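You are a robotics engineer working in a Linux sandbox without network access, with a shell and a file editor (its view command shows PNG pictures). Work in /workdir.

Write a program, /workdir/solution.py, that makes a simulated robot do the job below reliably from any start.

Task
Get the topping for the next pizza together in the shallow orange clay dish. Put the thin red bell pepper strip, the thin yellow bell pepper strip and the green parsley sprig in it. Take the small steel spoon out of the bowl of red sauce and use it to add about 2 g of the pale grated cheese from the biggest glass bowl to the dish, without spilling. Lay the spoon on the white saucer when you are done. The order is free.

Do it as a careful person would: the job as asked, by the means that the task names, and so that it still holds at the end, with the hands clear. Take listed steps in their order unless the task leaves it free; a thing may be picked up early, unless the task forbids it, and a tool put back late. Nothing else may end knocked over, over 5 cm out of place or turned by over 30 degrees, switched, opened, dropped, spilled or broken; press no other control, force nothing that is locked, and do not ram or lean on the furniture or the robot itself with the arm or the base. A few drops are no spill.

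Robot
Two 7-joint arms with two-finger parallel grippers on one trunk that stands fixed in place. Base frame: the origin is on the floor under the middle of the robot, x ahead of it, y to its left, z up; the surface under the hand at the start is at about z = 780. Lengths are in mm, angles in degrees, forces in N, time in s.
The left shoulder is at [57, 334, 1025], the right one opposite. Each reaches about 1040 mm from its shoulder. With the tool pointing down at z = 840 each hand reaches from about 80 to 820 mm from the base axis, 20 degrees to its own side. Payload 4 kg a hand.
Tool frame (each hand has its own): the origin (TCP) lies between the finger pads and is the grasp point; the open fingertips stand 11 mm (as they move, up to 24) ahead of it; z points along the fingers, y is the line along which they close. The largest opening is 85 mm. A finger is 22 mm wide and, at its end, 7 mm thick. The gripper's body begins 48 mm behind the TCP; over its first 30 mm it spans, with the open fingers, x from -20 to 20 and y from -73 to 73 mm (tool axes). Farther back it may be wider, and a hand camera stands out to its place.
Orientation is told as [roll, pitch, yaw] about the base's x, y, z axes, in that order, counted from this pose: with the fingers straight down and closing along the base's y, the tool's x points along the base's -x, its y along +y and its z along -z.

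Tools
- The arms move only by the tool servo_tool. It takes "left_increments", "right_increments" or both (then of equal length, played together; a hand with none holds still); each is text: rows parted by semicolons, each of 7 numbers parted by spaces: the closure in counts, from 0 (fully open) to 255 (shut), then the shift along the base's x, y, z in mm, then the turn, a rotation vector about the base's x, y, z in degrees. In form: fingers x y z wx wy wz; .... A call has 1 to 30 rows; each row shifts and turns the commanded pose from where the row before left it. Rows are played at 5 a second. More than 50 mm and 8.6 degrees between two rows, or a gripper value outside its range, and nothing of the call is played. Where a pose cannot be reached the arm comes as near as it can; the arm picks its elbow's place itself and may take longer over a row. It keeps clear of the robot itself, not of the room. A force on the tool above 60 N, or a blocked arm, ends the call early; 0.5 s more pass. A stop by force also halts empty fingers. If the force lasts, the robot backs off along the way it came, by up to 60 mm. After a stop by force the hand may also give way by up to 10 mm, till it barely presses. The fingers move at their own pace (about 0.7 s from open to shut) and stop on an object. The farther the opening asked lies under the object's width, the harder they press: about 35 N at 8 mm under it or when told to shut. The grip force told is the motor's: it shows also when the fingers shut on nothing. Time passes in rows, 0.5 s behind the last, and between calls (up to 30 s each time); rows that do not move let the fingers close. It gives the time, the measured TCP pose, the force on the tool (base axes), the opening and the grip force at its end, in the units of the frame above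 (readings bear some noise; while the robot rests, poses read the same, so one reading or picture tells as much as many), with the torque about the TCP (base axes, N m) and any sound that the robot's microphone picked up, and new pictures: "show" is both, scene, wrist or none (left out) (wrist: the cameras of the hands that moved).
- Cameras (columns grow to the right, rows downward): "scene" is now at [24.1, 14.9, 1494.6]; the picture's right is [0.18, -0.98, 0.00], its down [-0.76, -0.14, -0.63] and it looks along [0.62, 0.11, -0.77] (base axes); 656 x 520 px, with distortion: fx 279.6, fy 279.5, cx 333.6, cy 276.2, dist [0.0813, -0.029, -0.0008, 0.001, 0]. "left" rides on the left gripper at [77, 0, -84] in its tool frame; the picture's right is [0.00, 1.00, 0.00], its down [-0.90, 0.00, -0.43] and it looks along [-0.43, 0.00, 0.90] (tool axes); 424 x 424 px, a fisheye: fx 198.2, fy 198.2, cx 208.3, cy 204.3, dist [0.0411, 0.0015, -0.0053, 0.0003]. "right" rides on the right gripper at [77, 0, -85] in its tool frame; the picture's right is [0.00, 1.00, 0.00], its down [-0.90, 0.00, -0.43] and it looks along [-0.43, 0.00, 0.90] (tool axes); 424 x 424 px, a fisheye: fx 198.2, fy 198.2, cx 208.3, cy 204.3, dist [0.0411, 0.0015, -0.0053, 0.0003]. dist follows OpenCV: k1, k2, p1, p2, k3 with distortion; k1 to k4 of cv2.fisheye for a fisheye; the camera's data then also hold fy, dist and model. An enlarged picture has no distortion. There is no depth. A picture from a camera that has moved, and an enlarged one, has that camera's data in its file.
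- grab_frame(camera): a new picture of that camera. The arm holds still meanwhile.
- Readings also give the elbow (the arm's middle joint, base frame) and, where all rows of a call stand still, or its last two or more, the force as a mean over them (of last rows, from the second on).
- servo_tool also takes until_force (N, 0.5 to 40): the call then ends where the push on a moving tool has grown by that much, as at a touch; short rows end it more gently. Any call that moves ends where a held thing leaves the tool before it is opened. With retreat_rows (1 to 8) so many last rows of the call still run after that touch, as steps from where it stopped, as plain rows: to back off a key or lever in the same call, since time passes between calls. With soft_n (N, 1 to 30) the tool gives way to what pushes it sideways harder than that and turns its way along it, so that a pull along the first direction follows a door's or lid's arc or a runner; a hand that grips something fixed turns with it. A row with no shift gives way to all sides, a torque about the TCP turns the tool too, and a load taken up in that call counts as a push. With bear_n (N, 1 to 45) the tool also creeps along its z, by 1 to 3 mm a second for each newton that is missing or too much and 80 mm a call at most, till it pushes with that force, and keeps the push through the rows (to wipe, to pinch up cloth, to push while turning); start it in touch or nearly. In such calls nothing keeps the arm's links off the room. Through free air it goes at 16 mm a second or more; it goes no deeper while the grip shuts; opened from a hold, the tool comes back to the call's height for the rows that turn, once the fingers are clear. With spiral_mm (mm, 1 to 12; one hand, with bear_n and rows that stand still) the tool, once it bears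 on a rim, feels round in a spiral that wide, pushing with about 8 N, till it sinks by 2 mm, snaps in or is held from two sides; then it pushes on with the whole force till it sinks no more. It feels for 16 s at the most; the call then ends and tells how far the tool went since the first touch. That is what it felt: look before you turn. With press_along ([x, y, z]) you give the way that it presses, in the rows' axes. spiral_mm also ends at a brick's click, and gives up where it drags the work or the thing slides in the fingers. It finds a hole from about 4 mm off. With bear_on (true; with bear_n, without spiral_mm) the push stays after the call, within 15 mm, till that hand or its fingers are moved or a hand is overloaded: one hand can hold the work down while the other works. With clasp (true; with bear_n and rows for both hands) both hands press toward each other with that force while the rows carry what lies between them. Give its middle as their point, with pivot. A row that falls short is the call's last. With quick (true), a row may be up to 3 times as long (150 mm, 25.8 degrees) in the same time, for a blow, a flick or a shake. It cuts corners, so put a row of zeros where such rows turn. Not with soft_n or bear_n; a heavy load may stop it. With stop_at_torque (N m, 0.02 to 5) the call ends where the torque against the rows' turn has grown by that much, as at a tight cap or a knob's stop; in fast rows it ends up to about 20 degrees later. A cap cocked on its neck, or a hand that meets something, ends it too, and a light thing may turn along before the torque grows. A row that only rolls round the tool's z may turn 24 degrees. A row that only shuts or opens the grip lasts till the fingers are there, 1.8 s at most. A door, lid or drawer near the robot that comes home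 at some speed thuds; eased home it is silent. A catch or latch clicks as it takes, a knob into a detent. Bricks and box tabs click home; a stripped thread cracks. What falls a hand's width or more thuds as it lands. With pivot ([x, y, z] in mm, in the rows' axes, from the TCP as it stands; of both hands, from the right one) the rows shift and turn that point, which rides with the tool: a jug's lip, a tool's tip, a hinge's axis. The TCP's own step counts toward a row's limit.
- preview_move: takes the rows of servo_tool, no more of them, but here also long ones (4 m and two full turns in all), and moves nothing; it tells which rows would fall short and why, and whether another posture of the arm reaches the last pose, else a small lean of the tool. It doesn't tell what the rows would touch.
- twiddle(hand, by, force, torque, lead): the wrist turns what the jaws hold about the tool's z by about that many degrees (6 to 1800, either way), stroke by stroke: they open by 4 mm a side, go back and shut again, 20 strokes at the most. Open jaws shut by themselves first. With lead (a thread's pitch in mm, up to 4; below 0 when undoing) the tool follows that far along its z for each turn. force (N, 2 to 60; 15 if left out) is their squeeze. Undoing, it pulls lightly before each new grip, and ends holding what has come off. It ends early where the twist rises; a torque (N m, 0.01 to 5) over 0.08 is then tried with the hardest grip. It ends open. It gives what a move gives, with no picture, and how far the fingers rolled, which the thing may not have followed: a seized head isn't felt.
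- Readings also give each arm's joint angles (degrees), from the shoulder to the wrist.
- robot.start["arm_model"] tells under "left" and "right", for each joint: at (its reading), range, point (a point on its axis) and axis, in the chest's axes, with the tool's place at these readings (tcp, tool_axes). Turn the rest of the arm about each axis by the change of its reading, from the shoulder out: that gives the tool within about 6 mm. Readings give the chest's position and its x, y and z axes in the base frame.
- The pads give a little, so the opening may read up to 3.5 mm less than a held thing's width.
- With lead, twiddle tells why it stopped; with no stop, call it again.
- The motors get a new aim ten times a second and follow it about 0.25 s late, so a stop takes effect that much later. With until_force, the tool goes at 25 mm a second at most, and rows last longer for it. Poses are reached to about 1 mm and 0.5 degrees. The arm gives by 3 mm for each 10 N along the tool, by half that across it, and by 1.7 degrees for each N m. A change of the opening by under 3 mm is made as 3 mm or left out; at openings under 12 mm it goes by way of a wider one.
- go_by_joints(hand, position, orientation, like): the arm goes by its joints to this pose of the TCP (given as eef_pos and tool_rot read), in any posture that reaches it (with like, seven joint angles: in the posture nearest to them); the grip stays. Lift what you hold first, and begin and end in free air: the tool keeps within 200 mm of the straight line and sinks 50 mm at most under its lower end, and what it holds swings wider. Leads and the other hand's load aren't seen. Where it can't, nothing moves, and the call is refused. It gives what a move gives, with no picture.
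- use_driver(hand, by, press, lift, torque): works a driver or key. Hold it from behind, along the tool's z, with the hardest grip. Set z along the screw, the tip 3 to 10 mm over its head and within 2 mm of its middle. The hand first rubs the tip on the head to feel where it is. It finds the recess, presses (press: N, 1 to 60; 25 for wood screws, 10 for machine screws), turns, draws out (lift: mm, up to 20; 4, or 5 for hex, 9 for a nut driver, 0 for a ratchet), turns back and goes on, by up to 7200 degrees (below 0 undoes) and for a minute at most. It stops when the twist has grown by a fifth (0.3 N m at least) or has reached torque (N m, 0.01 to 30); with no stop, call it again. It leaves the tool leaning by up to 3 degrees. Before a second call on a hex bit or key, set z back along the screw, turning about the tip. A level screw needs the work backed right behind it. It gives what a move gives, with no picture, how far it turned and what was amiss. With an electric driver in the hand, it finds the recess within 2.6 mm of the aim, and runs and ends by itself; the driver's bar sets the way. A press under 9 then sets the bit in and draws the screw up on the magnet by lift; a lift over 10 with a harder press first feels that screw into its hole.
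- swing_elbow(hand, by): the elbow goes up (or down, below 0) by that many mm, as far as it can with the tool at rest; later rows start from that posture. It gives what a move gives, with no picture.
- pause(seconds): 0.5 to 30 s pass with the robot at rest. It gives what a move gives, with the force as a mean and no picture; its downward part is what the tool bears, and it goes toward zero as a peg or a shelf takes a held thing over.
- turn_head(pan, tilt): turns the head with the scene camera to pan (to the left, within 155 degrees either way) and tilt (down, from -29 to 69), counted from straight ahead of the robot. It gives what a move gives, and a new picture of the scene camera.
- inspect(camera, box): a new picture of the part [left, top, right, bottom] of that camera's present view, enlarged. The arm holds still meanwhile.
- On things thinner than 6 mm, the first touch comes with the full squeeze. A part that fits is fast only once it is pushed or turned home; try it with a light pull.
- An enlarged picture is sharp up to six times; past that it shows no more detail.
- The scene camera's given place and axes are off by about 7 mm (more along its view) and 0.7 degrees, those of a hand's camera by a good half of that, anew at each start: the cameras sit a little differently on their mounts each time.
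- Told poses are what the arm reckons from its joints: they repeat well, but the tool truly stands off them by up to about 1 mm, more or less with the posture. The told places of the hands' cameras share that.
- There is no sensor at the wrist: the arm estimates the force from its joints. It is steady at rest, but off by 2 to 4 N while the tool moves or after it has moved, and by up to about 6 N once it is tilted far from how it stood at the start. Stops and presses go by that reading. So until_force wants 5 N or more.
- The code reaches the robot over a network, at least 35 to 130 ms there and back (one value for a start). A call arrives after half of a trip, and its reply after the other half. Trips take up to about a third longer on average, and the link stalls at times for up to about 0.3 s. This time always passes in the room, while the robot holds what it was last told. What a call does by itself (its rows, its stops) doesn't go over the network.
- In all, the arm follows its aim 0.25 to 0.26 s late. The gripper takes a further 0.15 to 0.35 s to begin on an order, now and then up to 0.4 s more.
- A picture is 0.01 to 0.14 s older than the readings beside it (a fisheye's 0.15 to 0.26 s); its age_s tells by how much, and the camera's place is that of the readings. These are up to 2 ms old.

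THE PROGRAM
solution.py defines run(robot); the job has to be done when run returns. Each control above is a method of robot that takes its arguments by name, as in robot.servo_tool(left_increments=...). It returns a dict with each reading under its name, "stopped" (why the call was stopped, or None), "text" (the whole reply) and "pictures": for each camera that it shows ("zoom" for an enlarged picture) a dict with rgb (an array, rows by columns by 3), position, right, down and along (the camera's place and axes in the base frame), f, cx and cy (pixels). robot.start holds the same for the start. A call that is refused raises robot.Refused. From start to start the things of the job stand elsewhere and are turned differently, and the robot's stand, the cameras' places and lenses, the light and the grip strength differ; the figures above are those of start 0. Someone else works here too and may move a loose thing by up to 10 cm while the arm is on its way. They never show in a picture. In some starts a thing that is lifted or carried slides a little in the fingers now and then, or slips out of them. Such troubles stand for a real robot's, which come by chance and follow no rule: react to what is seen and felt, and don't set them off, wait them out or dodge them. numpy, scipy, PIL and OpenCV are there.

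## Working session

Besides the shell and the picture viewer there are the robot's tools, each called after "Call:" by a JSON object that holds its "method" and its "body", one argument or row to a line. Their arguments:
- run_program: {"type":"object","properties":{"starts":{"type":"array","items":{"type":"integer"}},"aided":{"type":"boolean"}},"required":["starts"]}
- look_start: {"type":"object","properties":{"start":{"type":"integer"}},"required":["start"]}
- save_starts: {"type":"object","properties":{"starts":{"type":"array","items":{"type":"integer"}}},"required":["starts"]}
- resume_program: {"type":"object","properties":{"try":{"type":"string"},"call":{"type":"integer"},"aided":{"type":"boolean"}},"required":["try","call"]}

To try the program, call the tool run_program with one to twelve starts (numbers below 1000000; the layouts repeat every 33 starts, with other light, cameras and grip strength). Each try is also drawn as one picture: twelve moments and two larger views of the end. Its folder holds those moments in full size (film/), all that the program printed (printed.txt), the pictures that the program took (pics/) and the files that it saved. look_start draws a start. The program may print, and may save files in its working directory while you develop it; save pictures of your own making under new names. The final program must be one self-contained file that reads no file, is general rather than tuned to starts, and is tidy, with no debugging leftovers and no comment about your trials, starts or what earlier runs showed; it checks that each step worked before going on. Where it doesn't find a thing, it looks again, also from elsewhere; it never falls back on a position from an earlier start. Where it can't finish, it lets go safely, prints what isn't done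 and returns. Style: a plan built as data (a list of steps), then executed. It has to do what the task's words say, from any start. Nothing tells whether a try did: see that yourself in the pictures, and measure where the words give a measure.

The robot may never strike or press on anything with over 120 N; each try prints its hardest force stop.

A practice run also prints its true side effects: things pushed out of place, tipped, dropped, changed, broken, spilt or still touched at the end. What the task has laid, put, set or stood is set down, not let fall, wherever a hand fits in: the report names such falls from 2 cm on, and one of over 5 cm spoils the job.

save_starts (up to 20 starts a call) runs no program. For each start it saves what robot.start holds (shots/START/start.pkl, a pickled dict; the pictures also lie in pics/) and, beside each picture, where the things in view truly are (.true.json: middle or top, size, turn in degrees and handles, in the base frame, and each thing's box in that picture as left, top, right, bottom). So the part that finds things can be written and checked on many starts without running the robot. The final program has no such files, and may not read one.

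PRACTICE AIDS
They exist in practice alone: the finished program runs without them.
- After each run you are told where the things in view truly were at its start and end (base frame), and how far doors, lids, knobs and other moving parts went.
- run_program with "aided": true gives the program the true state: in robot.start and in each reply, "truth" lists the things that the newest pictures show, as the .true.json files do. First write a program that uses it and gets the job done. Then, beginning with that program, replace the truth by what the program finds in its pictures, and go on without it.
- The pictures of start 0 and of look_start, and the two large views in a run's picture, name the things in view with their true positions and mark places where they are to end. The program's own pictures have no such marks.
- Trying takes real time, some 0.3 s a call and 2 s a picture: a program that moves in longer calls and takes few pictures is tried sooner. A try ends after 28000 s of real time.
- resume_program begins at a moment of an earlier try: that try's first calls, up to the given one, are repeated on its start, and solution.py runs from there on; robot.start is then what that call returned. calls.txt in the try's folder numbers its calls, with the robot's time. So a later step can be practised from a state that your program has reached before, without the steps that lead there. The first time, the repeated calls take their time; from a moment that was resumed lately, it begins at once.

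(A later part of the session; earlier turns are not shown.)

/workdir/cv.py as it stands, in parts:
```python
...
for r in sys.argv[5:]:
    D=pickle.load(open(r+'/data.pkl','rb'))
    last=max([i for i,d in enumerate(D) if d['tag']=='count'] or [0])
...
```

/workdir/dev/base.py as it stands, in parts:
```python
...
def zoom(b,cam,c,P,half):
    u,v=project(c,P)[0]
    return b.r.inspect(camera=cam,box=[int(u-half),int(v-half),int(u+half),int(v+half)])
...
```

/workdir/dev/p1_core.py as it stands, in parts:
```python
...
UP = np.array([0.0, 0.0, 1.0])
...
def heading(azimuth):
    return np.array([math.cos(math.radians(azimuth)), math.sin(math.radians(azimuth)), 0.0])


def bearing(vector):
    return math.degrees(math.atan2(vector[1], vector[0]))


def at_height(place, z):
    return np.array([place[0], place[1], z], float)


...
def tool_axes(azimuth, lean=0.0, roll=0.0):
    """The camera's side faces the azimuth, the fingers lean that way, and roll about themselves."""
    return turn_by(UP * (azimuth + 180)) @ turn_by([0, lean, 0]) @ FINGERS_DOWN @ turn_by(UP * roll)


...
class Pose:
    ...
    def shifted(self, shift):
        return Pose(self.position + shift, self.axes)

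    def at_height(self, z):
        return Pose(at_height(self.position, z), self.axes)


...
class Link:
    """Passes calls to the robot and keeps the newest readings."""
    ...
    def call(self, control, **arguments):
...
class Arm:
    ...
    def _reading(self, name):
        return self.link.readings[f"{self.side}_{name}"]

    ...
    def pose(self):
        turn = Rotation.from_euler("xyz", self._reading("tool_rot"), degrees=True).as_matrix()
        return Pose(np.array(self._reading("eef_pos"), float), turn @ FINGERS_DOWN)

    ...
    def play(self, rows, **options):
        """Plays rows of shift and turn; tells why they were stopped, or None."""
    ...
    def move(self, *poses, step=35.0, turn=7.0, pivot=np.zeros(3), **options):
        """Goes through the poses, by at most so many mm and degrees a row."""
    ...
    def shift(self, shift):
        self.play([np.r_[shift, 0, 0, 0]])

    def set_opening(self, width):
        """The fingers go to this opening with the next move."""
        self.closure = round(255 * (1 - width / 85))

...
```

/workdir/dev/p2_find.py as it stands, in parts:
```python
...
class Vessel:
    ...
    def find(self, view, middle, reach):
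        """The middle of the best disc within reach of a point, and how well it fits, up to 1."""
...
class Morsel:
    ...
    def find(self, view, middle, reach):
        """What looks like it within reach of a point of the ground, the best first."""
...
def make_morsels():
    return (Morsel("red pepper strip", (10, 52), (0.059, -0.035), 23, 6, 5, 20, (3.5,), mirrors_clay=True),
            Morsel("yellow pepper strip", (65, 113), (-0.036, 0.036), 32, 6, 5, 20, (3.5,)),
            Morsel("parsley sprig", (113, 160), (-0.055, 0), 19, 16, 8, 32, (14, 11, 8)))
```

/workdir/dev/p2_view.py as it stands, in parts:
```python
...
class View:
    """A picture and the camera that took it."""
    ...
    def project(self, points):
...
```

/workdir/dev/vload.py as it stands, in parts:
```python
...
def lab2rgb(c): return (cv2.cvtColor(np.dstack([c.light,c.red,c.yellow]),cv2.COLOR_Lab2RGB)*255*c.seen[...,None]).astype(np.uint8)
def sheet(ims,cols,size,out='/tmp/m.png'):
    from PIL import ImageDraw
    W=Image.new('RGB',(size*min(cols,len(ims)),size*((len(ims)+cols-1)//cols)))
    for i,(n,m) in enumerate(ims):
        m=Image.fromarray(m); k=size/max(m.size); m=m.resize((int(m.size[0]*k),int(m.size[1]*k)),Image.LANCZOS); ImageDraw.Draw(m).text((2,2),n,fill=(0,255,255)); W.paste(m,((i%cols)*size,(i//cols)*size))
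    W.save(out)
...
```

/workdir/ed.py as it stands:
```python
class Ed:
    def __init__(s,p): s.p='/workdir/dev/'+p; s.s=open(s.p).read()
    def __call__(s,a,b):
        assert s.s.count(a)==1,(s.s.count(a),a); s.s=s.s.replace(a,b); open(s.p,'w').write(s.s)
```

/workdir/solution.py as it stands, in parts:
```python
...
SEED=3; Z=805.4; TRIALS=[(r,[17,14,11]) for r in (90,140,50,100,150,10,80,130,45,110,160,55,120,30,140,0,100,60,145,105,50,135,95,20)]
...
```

```bash
cd /workdir
cat > dev/e24.py <<'EOF'

def ask(A,w,n=1):
    A.set_opening(w); t=A.link.readings['time_s']
    s=A.play(np.zeros((n,6)))
    return f"{w}>{A.width}/{A._reading('grip_force')}({A.link.readings['time_s']-t:.1f}){'!' if s else ''}"
def sprig(A):
    r=A.link.call('grab_frame',camera=A.side)
    return [t for t in r['truth'] if 'parsley' in t['name']][0]
def run(robot):
    L=Link(robot); A=Arm(L,'right'); A.set_opening(32); A.shift(4*UP); rng=np.random.default_rng(SEED)
    A.move(A.pose.at_height(825),step=10); t=sprig(A)
    for rel,asks in TRIALS:
        az=min((t['yaw']+rel-90+180*k for k in range(-3,4)),key=lambda a:abs(a-110))
        P=Pose(at_height(np.array(t['centre'])+np.r_[rng.uniform(-1.5,1.5,2),0],Z),tool_axes(az))
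        A.move(P.at_height(825),P.shifted(2*UP),step=10); A.shift((Z-A.pose.position[2])*UP)
        if abs(Z-A.pose.position[2])>0.2: A.shift((Z-A.pose.position[2])*UP)
        out=[]; z=A.pose.position[2]
        for w in asks:
            out+=[ask(A,w)]
            if A._reading('grip_force')>1.5: out+=[ask(A,w,2)]; break
        A.play([[0,0,5,0,0,0]]*2); out+=[f"up {A.width}/{A._reading('grip_force')}"]; A.play([[0,0,-5,0,0,0]]*2)
        print(rel,t['yaw'],t['tilt'],f'z{z}',*out)
        A.set_opening(32); A.play(np.zeros((1,6))); A.move(A.pose.at_height(825),step=10); t=sprig(A)
EOF
cat dev/p1_core.py > solution.py; echo "SEED=3; Z=805.4; TRIALS=[(r,[17,14,11]) for r in (90,140,50,100,150,10,80,130,45,110,160,55,120,30,140,0,100,60,145,105,50,135,95,20)]" >> solution.py; cat dev/e24.py >> solution.py
```

```text
(no output)
```

Call:
{"method": "resume_program", "body": {
  "try": "027_start12",
  "call": 188,
  "aided": true
}}

```text
start 12: the program ran to its end; ended at 574 s after 269 calls; force stops 1, the hardest at 77 N; side effects: parsley broken; picture: runs/038_start12/film.png
truly, at the start (base frame, mm): bell pepper strip middle [326.0, 74.0, 782.0], turned 74.0 degrees; clay dish middle [540.0, -140.0, 793.0], turned -90.0 degrees; bell pepper strip middle [382.0, -232.0, 782.0], turned -168.0 degrees; parsley sprig middle [426.0, -238.0, 784.0], turned 19.0 degrees; small spoon middle [468.0, -324.0, 806.0], turned 126.0 degrees; grated cheese bowl middle [473.0, 71.0, 807.0], turned -44.0 degrees; saucer top [389.0, 375.0, 784.0], turned 77.0 degrees; pizza sauce bowl middle [480.0, -340.0, 799.0], turned 90.0 degrees; sweetcorn bowl middle [655.0, -306.0, 799.0], turned -90.0 degrees; diced tomato bowl middle [671.0, -228.0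, 799.0], turned -90.0 degrees; saucer middle [389.0, 375.0, 788.0], turned 77.0 degrees; chilli flake bowl middle [723.0, 18.0, 795.0], turned -90.0 degrees; olive bowl middle [778.0, -255.0, 803.0], turned -90.0 degrees; bread slice middle [726.0, -476.0, 813.0]; bread slice middle [744.0, -458.0, 800.0]; serving board middle [764.0, -444.0, 788.0], turned -61.0 degrees
truly, at the end (base frame, mm): bell pepper strip middle [525.0, -129.0, 787.0], turned 130.0 degrees; clay dish middle [548.0, -126.0, 793.0], turned -92.0 degrees; bell pepper strip middle [560.0, -149.0, 787.0], turned -49.0 degrees; parsley sprig middle [462.0, -214.0, 784.0], turned -141.0 degrees; small spoon middle [379.0, 388.0, 791.0], turned 139.0 degrees; grated cheese bowl middle [473.0, 71.0, 807.0], turned -44.0 degrees; saucer top [389.0, 375.0, 784.0], turned 77.0 degrees; pizza sauce bowl middle [481.0, -340.0, 799.0], turned 89.0 degrees; diced tomato bowl middle [671.0, -228.0, 799.0], turned -90.0 degrees; sweetcorn bowl middle [655.0, -306.0, 799.0], turned -90.0 degrees; saucer middle [389.0, 375.0, 788.0], turned 77.0 degrees; olive bowl middle [778.0, -255.0, 803.0], turned -90.0 degrees; pizza seasoning bowl middle [780.0, -85.0, 795.0], turned -90.0 degrees; chilli flake bowl middle [723.0, 18.0, 795.0], turned -90.0 degrees; serving board middle [764.0, -444.0, 788.0], turned -61.0 degrees; bread slice middle [726.0, -476.0, 813.0]
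90 19.0 0 z805.9 17>18.0/2.0(1.1) 17>18.0/1.3(1.0) up 18.0/1.5
140 19.0 0 z805.3 17>19.0/7.6(1.1) 17>19.0/7.5(1.0) up 19.0/7.4
50 18.0 0 z805.3 17>17.7/0.0(1.3) 14>12.2/26.4(1.3) 14>13.9/0.0(0.6)! up 13.9/0.0
100 23.0 32 z805.6 17>17.3/0.0(1.2) 14>14.3/0.9(1.2) 11>13.6/8.0(1.7) 11>13.6/8.4(1.0) up 13.6/8.4
150 30.0 32 z805.9 17>18.4/4.0(1.2) 17>18.4/3.2(0.9) up 18.4/3.6
10 29.0 32 z805.6 17>16.3/0.0(1.2) 14>13.6/0.2(1.2) 11>12.2/3.0(1.3) 11>12.2/2.8(1.0) up 12.2/2.7
80 19.0 32 z805.2 17>16.7/0.0(1.3) 14>14.3/1.1(1.3) 11>13.6/10.8(1.2) 11>13.6/10.5(0.9) up 13.6/10.3
130 19.0 32 z805.0 17>18.0/2.4(1.2) 17>18.0/2.0(0.9) up 18.0/2.2
45 20.0 32 z804.9 17>17.3/0.0(1.1) 14>14.3/0.1(1.3) 11>10.9/33.4(1.3) 11>10.9/0.0(0.7)! up 10.9/0.2
110 -25.0 178 z806.1 17>16.7/0.2(1.0) 14>13.9/0.0(1.2) 11>11.9/4.3(1.3) 11>11.9/5.0(1.0) up 9.9/0.1
160 -46.0 178 z805.3 17>16.7/0.2(1.2) 14>13.9/0.1(1.2) 11>13.3/8.4(1.3) 11>13.3/8.2(1.0) up 13.3/7.7
55 -46.0 178 z805.3 17>13.6/0.2(1.1) 14>13.9/0.2(1.3) 11>11.6/3.6(1.2) 11>11.6/3.5(1.0) up 9.9/0.0
120 -102.0 178 z804.6 17>17.3/0.0(1.1) 14>14.3/0.1(1.3) 11>11.9/6.0(1.3) 11>11.9/6.1(0.9) up 11.9/5.8
30 -109.0 178 z804.8 17>13.3/0.0(1.2) 14>13.6/0.1(1.4) 11>10.9/0.1(1.3) up 10.9/0.1
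140 -47.0 164 z805.2 17>16.7/0.0(1.2) 14>13.6/0.1(1.3) 11>11.2/1.3(1.2) up 11.2/1.5
0 -44.0 178 z805.3 17>17.3/0.0(1.0) 14>13.9/0.2(1.3) 11>12.9/7.1(1.7) 11>12.9/7.0(1.0) up 12.9/6.9
100 -37.0 178 z805.1 17>17.3/0.1(1.2) 14>13.9/0.6(1.2) 11>11.9/4.3(1.2) 11>11.9/4.3(1.0) up 9.9/0.1
60 -51.0 178 z805.3 17>17.3/0.1(1.3) 14>13.3/0.0(1.5) 11>12.2/5.6(1.5) 11>12.2/5.3(0.9) up 10.9/1.6
145 -101.0 178 z805.6 17>16.7/0.0(1.2) 14>13.6/0.1(1.2) 11>12.9/5.4(1.3) 11>12.2/5.8(1.0) up 12.2/5.1
105 -100.0 178 z805.0 17>17.3/0.1(1.2) 14>14.3/0.6(1.3) 11>12.9/6.0(1.6) 11>12.9/5.7(1.0) up 12.9/6.2
50 -149.0 178 z804.7 17>19.0/6.7(1.3) 17>19.0/6.3(1.0) up 19.0/6.2
135 -150.0 178 z805.0 17>17.7/0.1(1.2) 14>14.3/0.1(1.3) 11>11.2/36.6(1.2) 11>13.9/1.6(0.9)! up 11.6/1.9
95 -149.0 178 z805.3 17>17.3/0.0(1.2) 14>14.3/0.2(1.3) 11>10.9/0.5(1.4) up 10.9/0.9
20 -179.0 178 z805.5 17>17.7/0.1(1.4) 14>12.9/1.1(1.3) 11>15.0/1.7(2.5)! 11>11.6/0.7(0.9) up 11.6/1.2
```

```bash
cd /workdir
python - <<'EOF'
s=open('dev/e24.py').read()
s=s.replace("A.play([[0,0,-5,0,0,0]]*2)","A.play([np.r_[(np.array([420,-243])-A.pose.position[:2])/2,-5,0,0,0]]*2)")
s=s.replace("    for rel,asks in TRIALS:\n","    for rel,asks in TRIALS:\n        if np.hypot(t['centre'][0]-420,t['centre'][1]+243)>15: print('drifted'); break\n")
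open('dev/e24.py','w').write(s)
EOF
cat dev/p1_core.py > solution.py; echo "SEED=4; Z=804.9; TRIALS=[(r,[14]) for r in (90,140,100,150,130,110,120,145,95,135,105,125)*2]" >> solution.py; cat dev/e24.py >> solution.py
```

```text
(no output)
```

Call:
{"method": "resume_program", "body": {
  "try": "027_start12",
  "call": 188,
  "aided": true
}}

```text
start 12: the program ran to its end; ended at 495 s after 225 calls; force stops 0; side effects: none; picture: runs/039_start12/film.png
truly, at the start (base frame, mm): bell pepper strip middle [326.0, 74.0, 782.0], turned 74.0 degrees; clay dish middle [540.0, -140.0, 793.0], turned -90.0 degrees; bell pepper strip middle [382.0, -232.0, 782.0], turned -168.0 degrees; parsley sprig middle [426.0, -238.0, 784.0], turned 19.0 degrees; small spoon middle [468.0, -324.0, 806.0], turned 126.0 degrees; grated cheese bowl middle [473.0, 71.0, 807.0], turned -44.0 degrees; saucer top [389.0, 375.0, 784.0], turned 77.0 degrees; pizza sauce bowl middle [480.0, -340.0, 799.0], turned 90.0 degrees; sweetcorn bowl middle [655.0, -306.0, 799.0], turned -90.0 degrees; diced tomato bowl middle [671.0, -228.0, 799.0], turned -90.0 degrees; saucer middle [389.0, 375.0, 788.0], turned 77.0 degrees; chilli flake bowl middle [723.0, 18.0, 795.0], turned -90.0 degrees; olive bowl middle [778.0, -255.0, 803.0], turned -90.0 degrees; bread slice middle [726.0, -476.0, 813.0]; bread slice middle [744.0, -458.0, 800.0]; serving board middle [764.0, -444.0, 788.0], turned -61.0 degrees
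truly, at the end (base frame, mm): bell pepper strip middle [531.0, -121.0, 787.0], turned 136.0 degrees; clay dish middle [540.0, -140.0, 793.0], turned -90.0 degrees; bell pepper strip middle [568.0, -142.0, 787.0], turned -44.0 degrees; parsley sprig middle [421.0, -242.0, 788.0], turned 50.0 degrees; small spoon middle [379.0, 388.0, 791.0], turned 139.0 degrees; grated cheese bowl middle [473.0, 71.0, 807.0], turned -44.0 degrees; saucer top [389.0, 375.0, 784.0], turned 77.0 degrees; pizza sauce bowl middle [481.0, -340.0, 799.0], turned 89.0 degrees; sweetcorn bowl middle [655.0, -306.0, 799.0], turned -90.0 degrees; diced tomato bowl middle [671.0, -228.0, 799.0], turned -90.0 degrees; saucer middle [389.0, 375.0, 788.0], turned 77.0 degrees; olive bowl middle [778.0, -255.0, 803.0], turned -90.0 degrees; bread slice middle [726.0, -476.0, 813.0]; serving board middle [764.0, -444.0, 788.0], turned -61.0 degrees; bread slice middle [744.0, -458.0, 800.0]; pizza seasoning bowl middle [780.0, -85.0, 795.0], turned -90.0 degrees
90 19.0 0 z805.4 14>17.3/11.1(1.6) 14>17.3/11.1(1.0) up 17.3/10.8
140 19.0 0 z804.7 14>18.4/17.6(1.9) 14>18.4/17.7(1.0) up 18.4/17.2
100 18.0 0 z804.6 14>17.3/10.7(1.2) 14>17.3/11.2(1.0) up 17.3/10.9
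150 20.0 0 z805.2 14>17.7/15.2(1.7) 14>17.7/14.7(1.0) up 17.7/14.7
130 16.0 0 z804.8 14>18.4/17.8(1.1) 14>18.4/17.3(1.0) up 18.4/18.1
110 18.0 0 z804.6 14>17.7/11.6(1.8) 14>17.7/11.4(0.9) up 17.7/11.0
120 21.0 0 z805.6 14>17.7/14.9(1.7) 14>17.7/14.1(1.0) up 17.7/14.4
145 23.0 0 z804.5 14>18.0/14.7(1.8) 14>18.0/14.2(1.0) up 18.0/13.9
95 21.0 0 z805.0 14>17.3/8.9(1.3) 14>17.3/9.7(1.0) up 17.3/9.6
135 19.0 0 z804.7 14>18.4/15.5(2.1) 14>18.4/14.9(0.9) up 18.4/15.0
105 20.0 0 z805.6 14>17.3/11.0(1.1) 14>17.3/10.9(1.0) up 13.3/0.2
125 36.0 69 z805.7 14>14.3/0.0(1.3) up 14.3/0.0
90 39.0 69 z804.8 14>14.3/0.1(1.1) up 14.3/0.1
140 39.0 69 z805.2 14>14.3/0.1(1.2) up 14.3/0.0
100 40.0 69 z804.7 14>14.3/0.0(1.2) up 14.3/0.0
150 40.0 69 z805.0 14>14.3/0.0(1.2) up 14.3/0.0
130 44.0 69 z804.9 14>14.3/0.1(1.2) up 14.3/0.1
110 46.0 69 z804.7 14>14.3/0.0(1.2) up 14.3/0.0
120 46.0 69 z805.0 14>14.3/0.0(1.1) up 14.3/0.0
145 46.0 69 z804.8 14>14.3/0.0(1.2) up 14.3/0.1
95 50.0 69 z804.2 14>14.3/0.1(1.2) up 14.3/0.1
135 50.0 69 z805.3 14>14.3/0.0(1.2) up 14.3/0.0
105 50.0 69 z805.0 14>14.3/0.1(1.2) up 14.3/0.1
125 50.0 69 z804.2 14>14.3/0.1(1.4) up 14.3/0.0
```

```bash
cd /workdir
for r in runs/02[5-7]*; do echo $r $(grep -E 'grip \w+ (0|3.5) ' $r/log.txt | awk '{printf "%s:%s/%s ", $4,$6,$7}'); done
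cat dev/p1_core.py > solution.py; echo "SEED=5; Z=804.9; TRIALS=[(135,[13]),(90,[12.4]),(135,[12.4]),(90,[14]),(135,[14])]" >> solution.py; cat dev/e24.py >> solution.py
```

```text
runs/025_start0 0:2.8/29.5 3.5:5.6/7.7 3.5:6.0/6.4
runs/025_start1 0:2.7/30.3 0:2.7/30.9 3.5:5.5/10.8 3.5:5.5/9.0
runs/026_start10 0:2.9/32.9 0:2.9/32.6 3.5:4.8/35.2 3.5:5.3/35.4
runs/026_start2 0:2.9/33.6 3.5:5.1/36.3 3.5:5.6/37.0
runs/026_start3 0:2.8/39.6 0:2.8/39.3 3.5:4.8/41.4 3.5:5.3/41.8
runs/026_start4
runs/026_start6 0:2.9/24.0 3.5:6.0/5.2 3.5:5.7/7.3
runs/026_start9 0:2.7/38.8 3.5:6.1/8.5 3.5:5.4/10.0
runs/027_start11 0:2.8/25.4 3.5:5.3/29.1 3.5:5.3/28.7
runs/027_start12 0:2.7/34.3 3.5:5.1/37.6 3.5:5.1/37.5
runs/027_start17 0:2.9/17.9 3.5:5.5/21.1 3.5:5.5/20.9
runs/027_start4 0:2.8/27.8 0:2.8/27.8 3.5:5.2/31.0 3.5:6.0/7.1
runs/027_start42 0:2.7/17.7 3.5:6.1/5.9 3.5:5.7/21.3
runs/027_start5 0:2.8/23.1 3.5:5.6/25.8 3.5:5.6/8.1
runs/027_start7 0:2.8/39.6 3.5:5.6/7.9 3.5:5.6/7.8
runs/027_start8 0:2.9/34.0 3.5:5.2/36.9 3.5:5.2/37.4
```

Call:
{"method": "resume_program", "body": {
  "try": "027_start12",
  "call": 188,
  "aided": true
}}

```text
start 12: the program ran to its end; ended at 329 s after 50 calls; force stops 0; side effects: none; picture: runs/040_start12/film.png
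truly, at the start (base frame, mm): bell pepper strip middle [326.0, 74.0, 782.0], turned 74.0 degrees; clay dish middle [540.0, -140.0, 793.0], turned -90.0 degrees; bell pepper strip middle [382.0, -232.0, 782.0], turned -168.0 degrees; parsley sprig middle [426.0, -238.0, 784.0], turned 19.0 degrees; small spoon middle [468.0, -324.0, 806.0], turned 126.0 degrees; grated cheese bowl middle [473.0, 71.0, 807.0], turned -44.0 degrees; saucer top [389.0, 375.0, 784.0], turned 77.0 degrees; pizza sauce bowl middle [480.0, -340.0, 799.0], turned 90.0 degrees; sweetcorn bowl middle [655.0, -306.0, 799.0], turned -90.0 degrees; diced tomato bowl middle [671.0, -228.0, 799.0], turned -90.0 degrees; saucer middle [389.0, 375.0, 788.0], turned 77.0 degrees; chilli flake bowl middle [723.0, 18.0, 795.0], turned -90.0 degrees; olive bowl middle [778.0, -255.0, 803.0], turned -90.0 degrees; bread slice middle [726.0, -476.0, 813.0]; bread slice middle [744.0, -458.0, 800.0]; serving board middle [764.0, -444.0, 788.0], turned -61.0 degrees
truly, at the end (base frame, mm): bell pepper strip middle [531.0, -121.0, 787.0], turned 136.0 degrees; clay dish middle [540.0, -140.0, 793.0], turned -90.0 degrees; bell pepper strip middle [568.0, -142.0, 787.0], turned -44.0 degrees; parsley sprig middle [421.0, -245.0, 784.0], turned 18.0 degrees; small spoon middle [379.0, 388.0, 791.0], turned 139.0 degrees; grated cheese bowl middle [473.0, 71.0, 807.0], turned -44.0 degrees; saucer top [389.0, 375.0, 784.0], turned 77.0 degrees; pizza sauce bowl middle [481.0, -340.0, 799.0], turned 89.0 degrees; sweetcorn bowl middle [655.0, -306.0, 799.0], turned -90.0 degrees; diced tomato bowl middle [671.0, -228.0, 799.0], turned -90.0 degrees; saucer middle [389.0, 375.0, 788.0], turned 77.0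 degrees; olive bowl middle [778.0, -255.0, 803.0], turned -90.0 degrees; bread slice middle [726.0, -476.0, 813.0]; serving board middle [764.0, -444.0, 788.0], turned -61.0 degrees; bread slice middle [744.0, -458.0, 800.0]; pizza seasoning bowl middle [780.0, -85.0, 795.0], turned -90.0 degrees
135 19.0 0 z805.6 13>18.0/20.5(1.6) 13>18.0/19.8(1.0) up 18.0/19.9
90 19.0 0 z804.9 12.4>16.7/15.0(1.9) 12.4>16.7/14.6(1.0) up 16.7/15.0
135 18.0 0 z804.8 12.4>17.7/21.6(1.9) 12.4>17.7/21.2(1.0) up 17.7/21.4
90 18.0 0 z805.2 14>16.7/8.1(1.2) 14>16.7/7.9(1.0) up 16.7/8.1
135 18.0 0 z804.8 14>17.7/11.7(1.9) 14>17.7/11.3(1.0) up 17.7/10.9
```

```bash
cd /workdir
python - <<'EOF'
from ed import Ed
e=Ed('p2_find.py')
e("""    azimuth: float
    fit: float
""","""    azimuth: float
    fit: float
    spots: np.ndarray = None

    def breadth(self, direction):
        return np.ptp(self.spots @ direction)
""")
e("spots = chart.points[labels == label][:, :2]\n            across, along = np.linalg.eigh(np.cov(spots.T))[1].T\n            extent = np.percentile(spots @ np.c_[along, across], [1, 99], axis=0)",
  "spots = chart.points[labels == label]\n            across, along = np.linalg.eigh(np.cov(spots.T[:2]))[1].T\n            extent = np.percentile(spots[:, :2] @ np.c_[along, across], [1, 99], axis=0)")
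e("alone * math.exp(-misfit @ misfit / 2)))","alone * math.exp(-misfit @ misfit / 2), spots))")
EOF
cat > /tmp/t.py <<'EOF'
import pickle,glob,re,sys,numpy as np,cv2
src=''.join(open(f'dev/{n}.py').read() for n in ('p1_core','p2_view','p2_find'))
exec(src)
W=lambda r:np.interp(r%180,[0,10,23,37,50,60,75,90,100,110,120,135,150,165,180],[16.3,16.5,16.3,16,15.8,16.5,17.3,18.2,18.2,18.6,19,19.6,19.1,17.9,16.3])
for r in sorted(glob.glob('runs/02[5-7]*')):
    try: D=pickle.load(open(r+'/data.pkl','rb'))
    except Exception as e: continue
    L=open(r+'/log.txt').read().split('== put the parsley')
    if len(L)<2: continue
    g=re.search(r'([\d.]+) grip \w+ 14 -> (\S+) (\S+)',L[1]); t=float(g.group(1))
    az=[int(x) for x in re.findall(r'G \w+ az (-?\d+)',L[1][:g.start()])][-1]
    out=[]
    for d in [d for d in D if d['tag']=='morsel' and 'parsley' in d['name'] and d['t']<t][-2:]:
        tr=d['truth']['parsley sprig']; v=View(d['pic'],d['shift']); m=make_morsels()[2]
        s=m.find(v,d['middle'],d['reach'])[0]
        side=bearing(v.camera.axes[:,0])
        out+=[f"| h {v.camera.position[2]:.0f} rel {round((side-tr['yaw'])%180)} pca {round((s.azimuth-tr['yaw'])%180)} meas {s.breadth(heading(side)):.1f} true {W(side-tr['yaw']):.1f} d {s.breadth(heading(side))-W(side-tr['yaw']):.1f} along-view d {s.breadth(heading(side+90))-W(side+90-tr['yaw']):.1f}"]
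    print(r[5:],*out)
EOF
python /tmp/t.py
```

```text
025_start0 | h 959 rel 39 pca 100 meas 14.2 true 16.0 d -1.8 along-view d -2.7 | h 929 rel 10 pca 104 meas 13.3 true 16.5 d -3.2 along-view d -2.5
025_start1 | h 960 rel 176 pca 127 meas 16.6 true 16.7 d -0.1 along-view d -0.6 | h 929 rel 37 pca 106 meas 15.4 true 16.0 d -0.6 along-view d -1.7
026_start10 | h 960 rel 50 pca 143 meas 15.2 true 15.8 d -0.6 along-view d -0.4 | h 931 rel 53 pca 142 meas 15.2 true 16.0 d -0.8 along-view d 0.3
026_start2 | h 958 rel 171 pca 93 meas 15.8 true 17.3 d -1.5 along-view d -1.0 | h 929 rel 3 pca 99 meas 15.2 true 16.4 d -1.2 along-view d -0.9
026_start3 | h 953 rel 22 pca 113 meas 14.4 true 16.3 d -1.9 along-view d -2.4 | h 924 rel 23 pca 109 meas 14.8 true 16.3 d -1.5 along-view d -2.4
026_start6 | h 961 rel 9 pca 113 meas 14.3 true 16.5 d -2.2 along-view d -2.6 | h 932 rel 23 pca 104 meas 14.9 true 16.3 d -1.4 along-view d -2.6
026_start9 | h 951 rel 53 pca 144 meas 14.5 true 16.0 d -1.5 along-view d -1.3 | h 920 rel 55 pca 144 meas 14.2 true 16.1 d -1.9 along-view d -0.7
027_start11 | h 956 rel 71 pca 148 meas 15.8 true 17.1 d -1.3 along-view d -0.2 | h 927 rel 58 pca 146 meas 15.6 true 16.4 d -0.8 along-view d 0.5
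027_start12 | h 953 rel 52 pca 143 meas 15.1 true 15.9 d -0.8 along-view d -0.4 | h 924 rel 53 pca 145 meas 15.4 true 16.0 d -0.6 along-view d 1.0
027_start17 | h 956 rel 174 pca 105 meas 15.8 true 16.9 d -1.1 along-view d -0.4 | h 926 rel 164 pca 97 meas 17.3 true 17.9 d -0.7 along-view d 0.6
027_start4 | h 959 rel 155 pca 136 meas 16.5 true 18.7 d -2.2 along-view d -1.5 | h 928 rel 46 pca 97 meas 15.1 true 15.9 d -0.8 along-view d -1.9
027_start42 | h 954 rel 52 pca 142 meas 14.2 true 15.9 d -1.8 along-view d -1.8 | h 925 rel 52 pca 144 meas 14.5 true 16.0 d -1.5 along-view d -0.8
027_start5 | h 964 rel 20 pca 130 meas 15.1 true 16.3 d -1.3 along-view d -1.8 | h 933 rel 40 pca 140 meas 15.1 true 16.0 d -0.9 along-view d -0.8
027_start7 | h 962 rel 124 pca 85 meas 16.9 true 19.1 d -2.2 along-view d -0.2 | h 931 rel 115 pca 80 meas 16.1 true 18.8 d -2.7 along-view d -0.2
027_start8 | h 951 rel 41 pca 139 meas 15.2 true 15.9 d -0.7 along-view d -1.2 | h 922 rel 49 pca 146 meas 15.0 true 15.8 d -0.8 along-view d 0.1
```

```bash
cd /workdir && python - <<'EOF'
s=open('dev/e24.py').read()
s=s.replace("        out=[]; z=","        A.link.call('inspect',camera='right',box=[168,215,248,295]); out=[]; z=")
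open('dev/e24.py','w').write(s)
EOF
cat dev/p1_core.py > solution.py; echo "SEED=6; Z=804.9; TRIALS=[(135,[11]),(135,[14]),(90,[14])]" >> solution.py; cat dev/e24.py >> solution.py
```

```text
(no output)
```

Call:
{"method": "resume_program", "body": {
  "try": "027_start12",
  "call": 188,
  "aided": true
}}

```text
start 12: the program ran to its end; ended at 298 s after 35 calls; force stops 0; side effects: none; picture: runs/041_start12/film.png
truly, at the start (base frame, mm): bell pepper strip middle [326.0, 74.0, 782.0], turned 74.0 degrees; clay dish middle [540.0, -140.0, 793.0], turned -90.0 degrees; bell pepper strip middle [382.0, -232.0, 782.0], turned -168.0 degrees; parsley sprig middle [426.0, -238.0, 784.0], turned 19.0 degrees; small spoon middle [468.0, -324.0, 806.0], turned 126.0 degrees; grated cheese bowl middle [473.0, 71.0, 807.0], turned -44.0 degrees; saucer top [389.0, 375.0, 784.0], turned 77.0 degrees; pizza sauce bowl middle [480.0, -340.0, 799.0], turned 90.0 degrees; sweetcorn bowl middle [655.0, -306.0, 799.0], turned -90.0 degrees; diced tomato bowl middle [671.0, -228.0, 799.0], turned -90.0 degrees; saucer middle [389.0, 375.0, 788.0], turned 77.0 degrees; chilli flake bowl middle [723.0, 18.0, 795.0], turned -90.0 degrees; olive bowl middle [778.0, -255.0, 803.0], turned -90.0 degrees; bread slice middle [726.0, -476.0, 813.0]; bread slice middle [744.0, -458.0, 800.0]; serving board middle [764.0, -444.0, 788.0], turned -61.0 degrees
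truly, at the end (base frame, mm): bell pepper strip middle [531.0, -121.0, 787.0], turned 136.0 degrees; clay dish middle [540.0, -140.0, 793.0], turned -90.0 degrees; parsley sprig middle [418.0, -243.0, 784.0], turned 19.0 degrees; small spoon middle [379.0, 388.0, 791.0], turned 139.0 degrees; grated cheese bowl middle [473.0, 71.0, 807.0], turned -44.0 degrees; saucer top [389.0, 375.0, 784.0], turned 77.0 degrees; pizza sauce bowl middle [481.0, -340.0, 799.0], turned 89.0 degrees; sweetcorn bowl middle [655.0, -306.0, 799.0], turned -90.0 degrees; diced tomato bowl middle [671.0, -228.0, 799.0], turned -90.0 degrees; saucer middle [389.0, 375.0, 788.0], turned 77.0 degrees; olive bowl middle [778.0, -255.0, 803.0], turned -90.0 degrees; bread slice middle [726.0, -476.0, 813.0]; serving board middle [764.0, -444.0, 788.0], turned -61.0 degrees; bread slice middle [744.0, -458.0, 800.0]; pizza seasoning bowl middle [780.0, -85.0, 795.0], turned -90.0 degrees; chilli flake bowl middle [723.0, 18.0, 795.0], turned -90.0 degrees
135 19.0 0 z804.8 11>16.3/23.3(1.8) 11>16.3/23.7(1.0) up 16.3/24.1
135 19.0 0 z804.5 14>16.7/8.5(1.2) 14>16.7/8.5(1.0) up 16.7/8.3
90 19.0 0 z805.0 14>16.3/6.8(1.3) 14>16.3/6.0(0.9) up 16.3/6.6
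```

```bash
cd /workdir
cat > /tmp/t.py <<'EOF'
import json,glob,numpy as np,cv2
src=''.join(open(f'dev/{n}.py').read() for n in ('p1_core','p2_view','p2_find'))
exec(src)
tiles=[]
for f in sorted(glob.glob('runs/041_start12/pics/*zoom.png'))[-3:]:
    j=json.load(open(f[:-3]+'json')); j=j.get('camera',j) if isinstance(j.get('camera'),dict) else j
    j['rgb']=cv2.imread(f)[...,::-1].copy(); v=View(j); m=make_morsels()[2]
    s=m.find(v,np.array([422,-241,780.]),25)[0]; side=bearing(v.camera.axes[:,0])
    print(f,j['rgb'].shape,s.place,s.fit,s.azimuth,side,s.breadth(heading(side)))
    im=j['rgb'][...,::-1].copy()
    for p in v.project(s.spots[::3]): cv2.circle(im,tuple(int(x) for x in p),1,(255,0,255),-1)
    tiles.append(cv2.resize(im,(500,500)))
cv2.imwrite('/tmp/m.png',np.hstack(tiles))
EOF
python /tmp/t.py
```

```text
runs/041_start12/pics/227_zoom.png (424, 424, 3) [ 419.96720942 -245.95456153  780.        ] 0.9994091075279373 98.49320888831517 -25.921823709934408 20.573039298230242
runs/041_start12/pics/239_zoom.png (424, 424, 3) [ 414.48518406 -250.35324631  780.        ] 0.9957704881422577 81.83375170090395 -25.93213012097211 17.887452393733952
runs/041_start12/pics/251_zoom.png (424, 424, 3) [ 428.77070616 -244.06313428  780.        ] 0.9986073199144321 -178.5412998994619 108.80819414641067 17.865459670734992
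```

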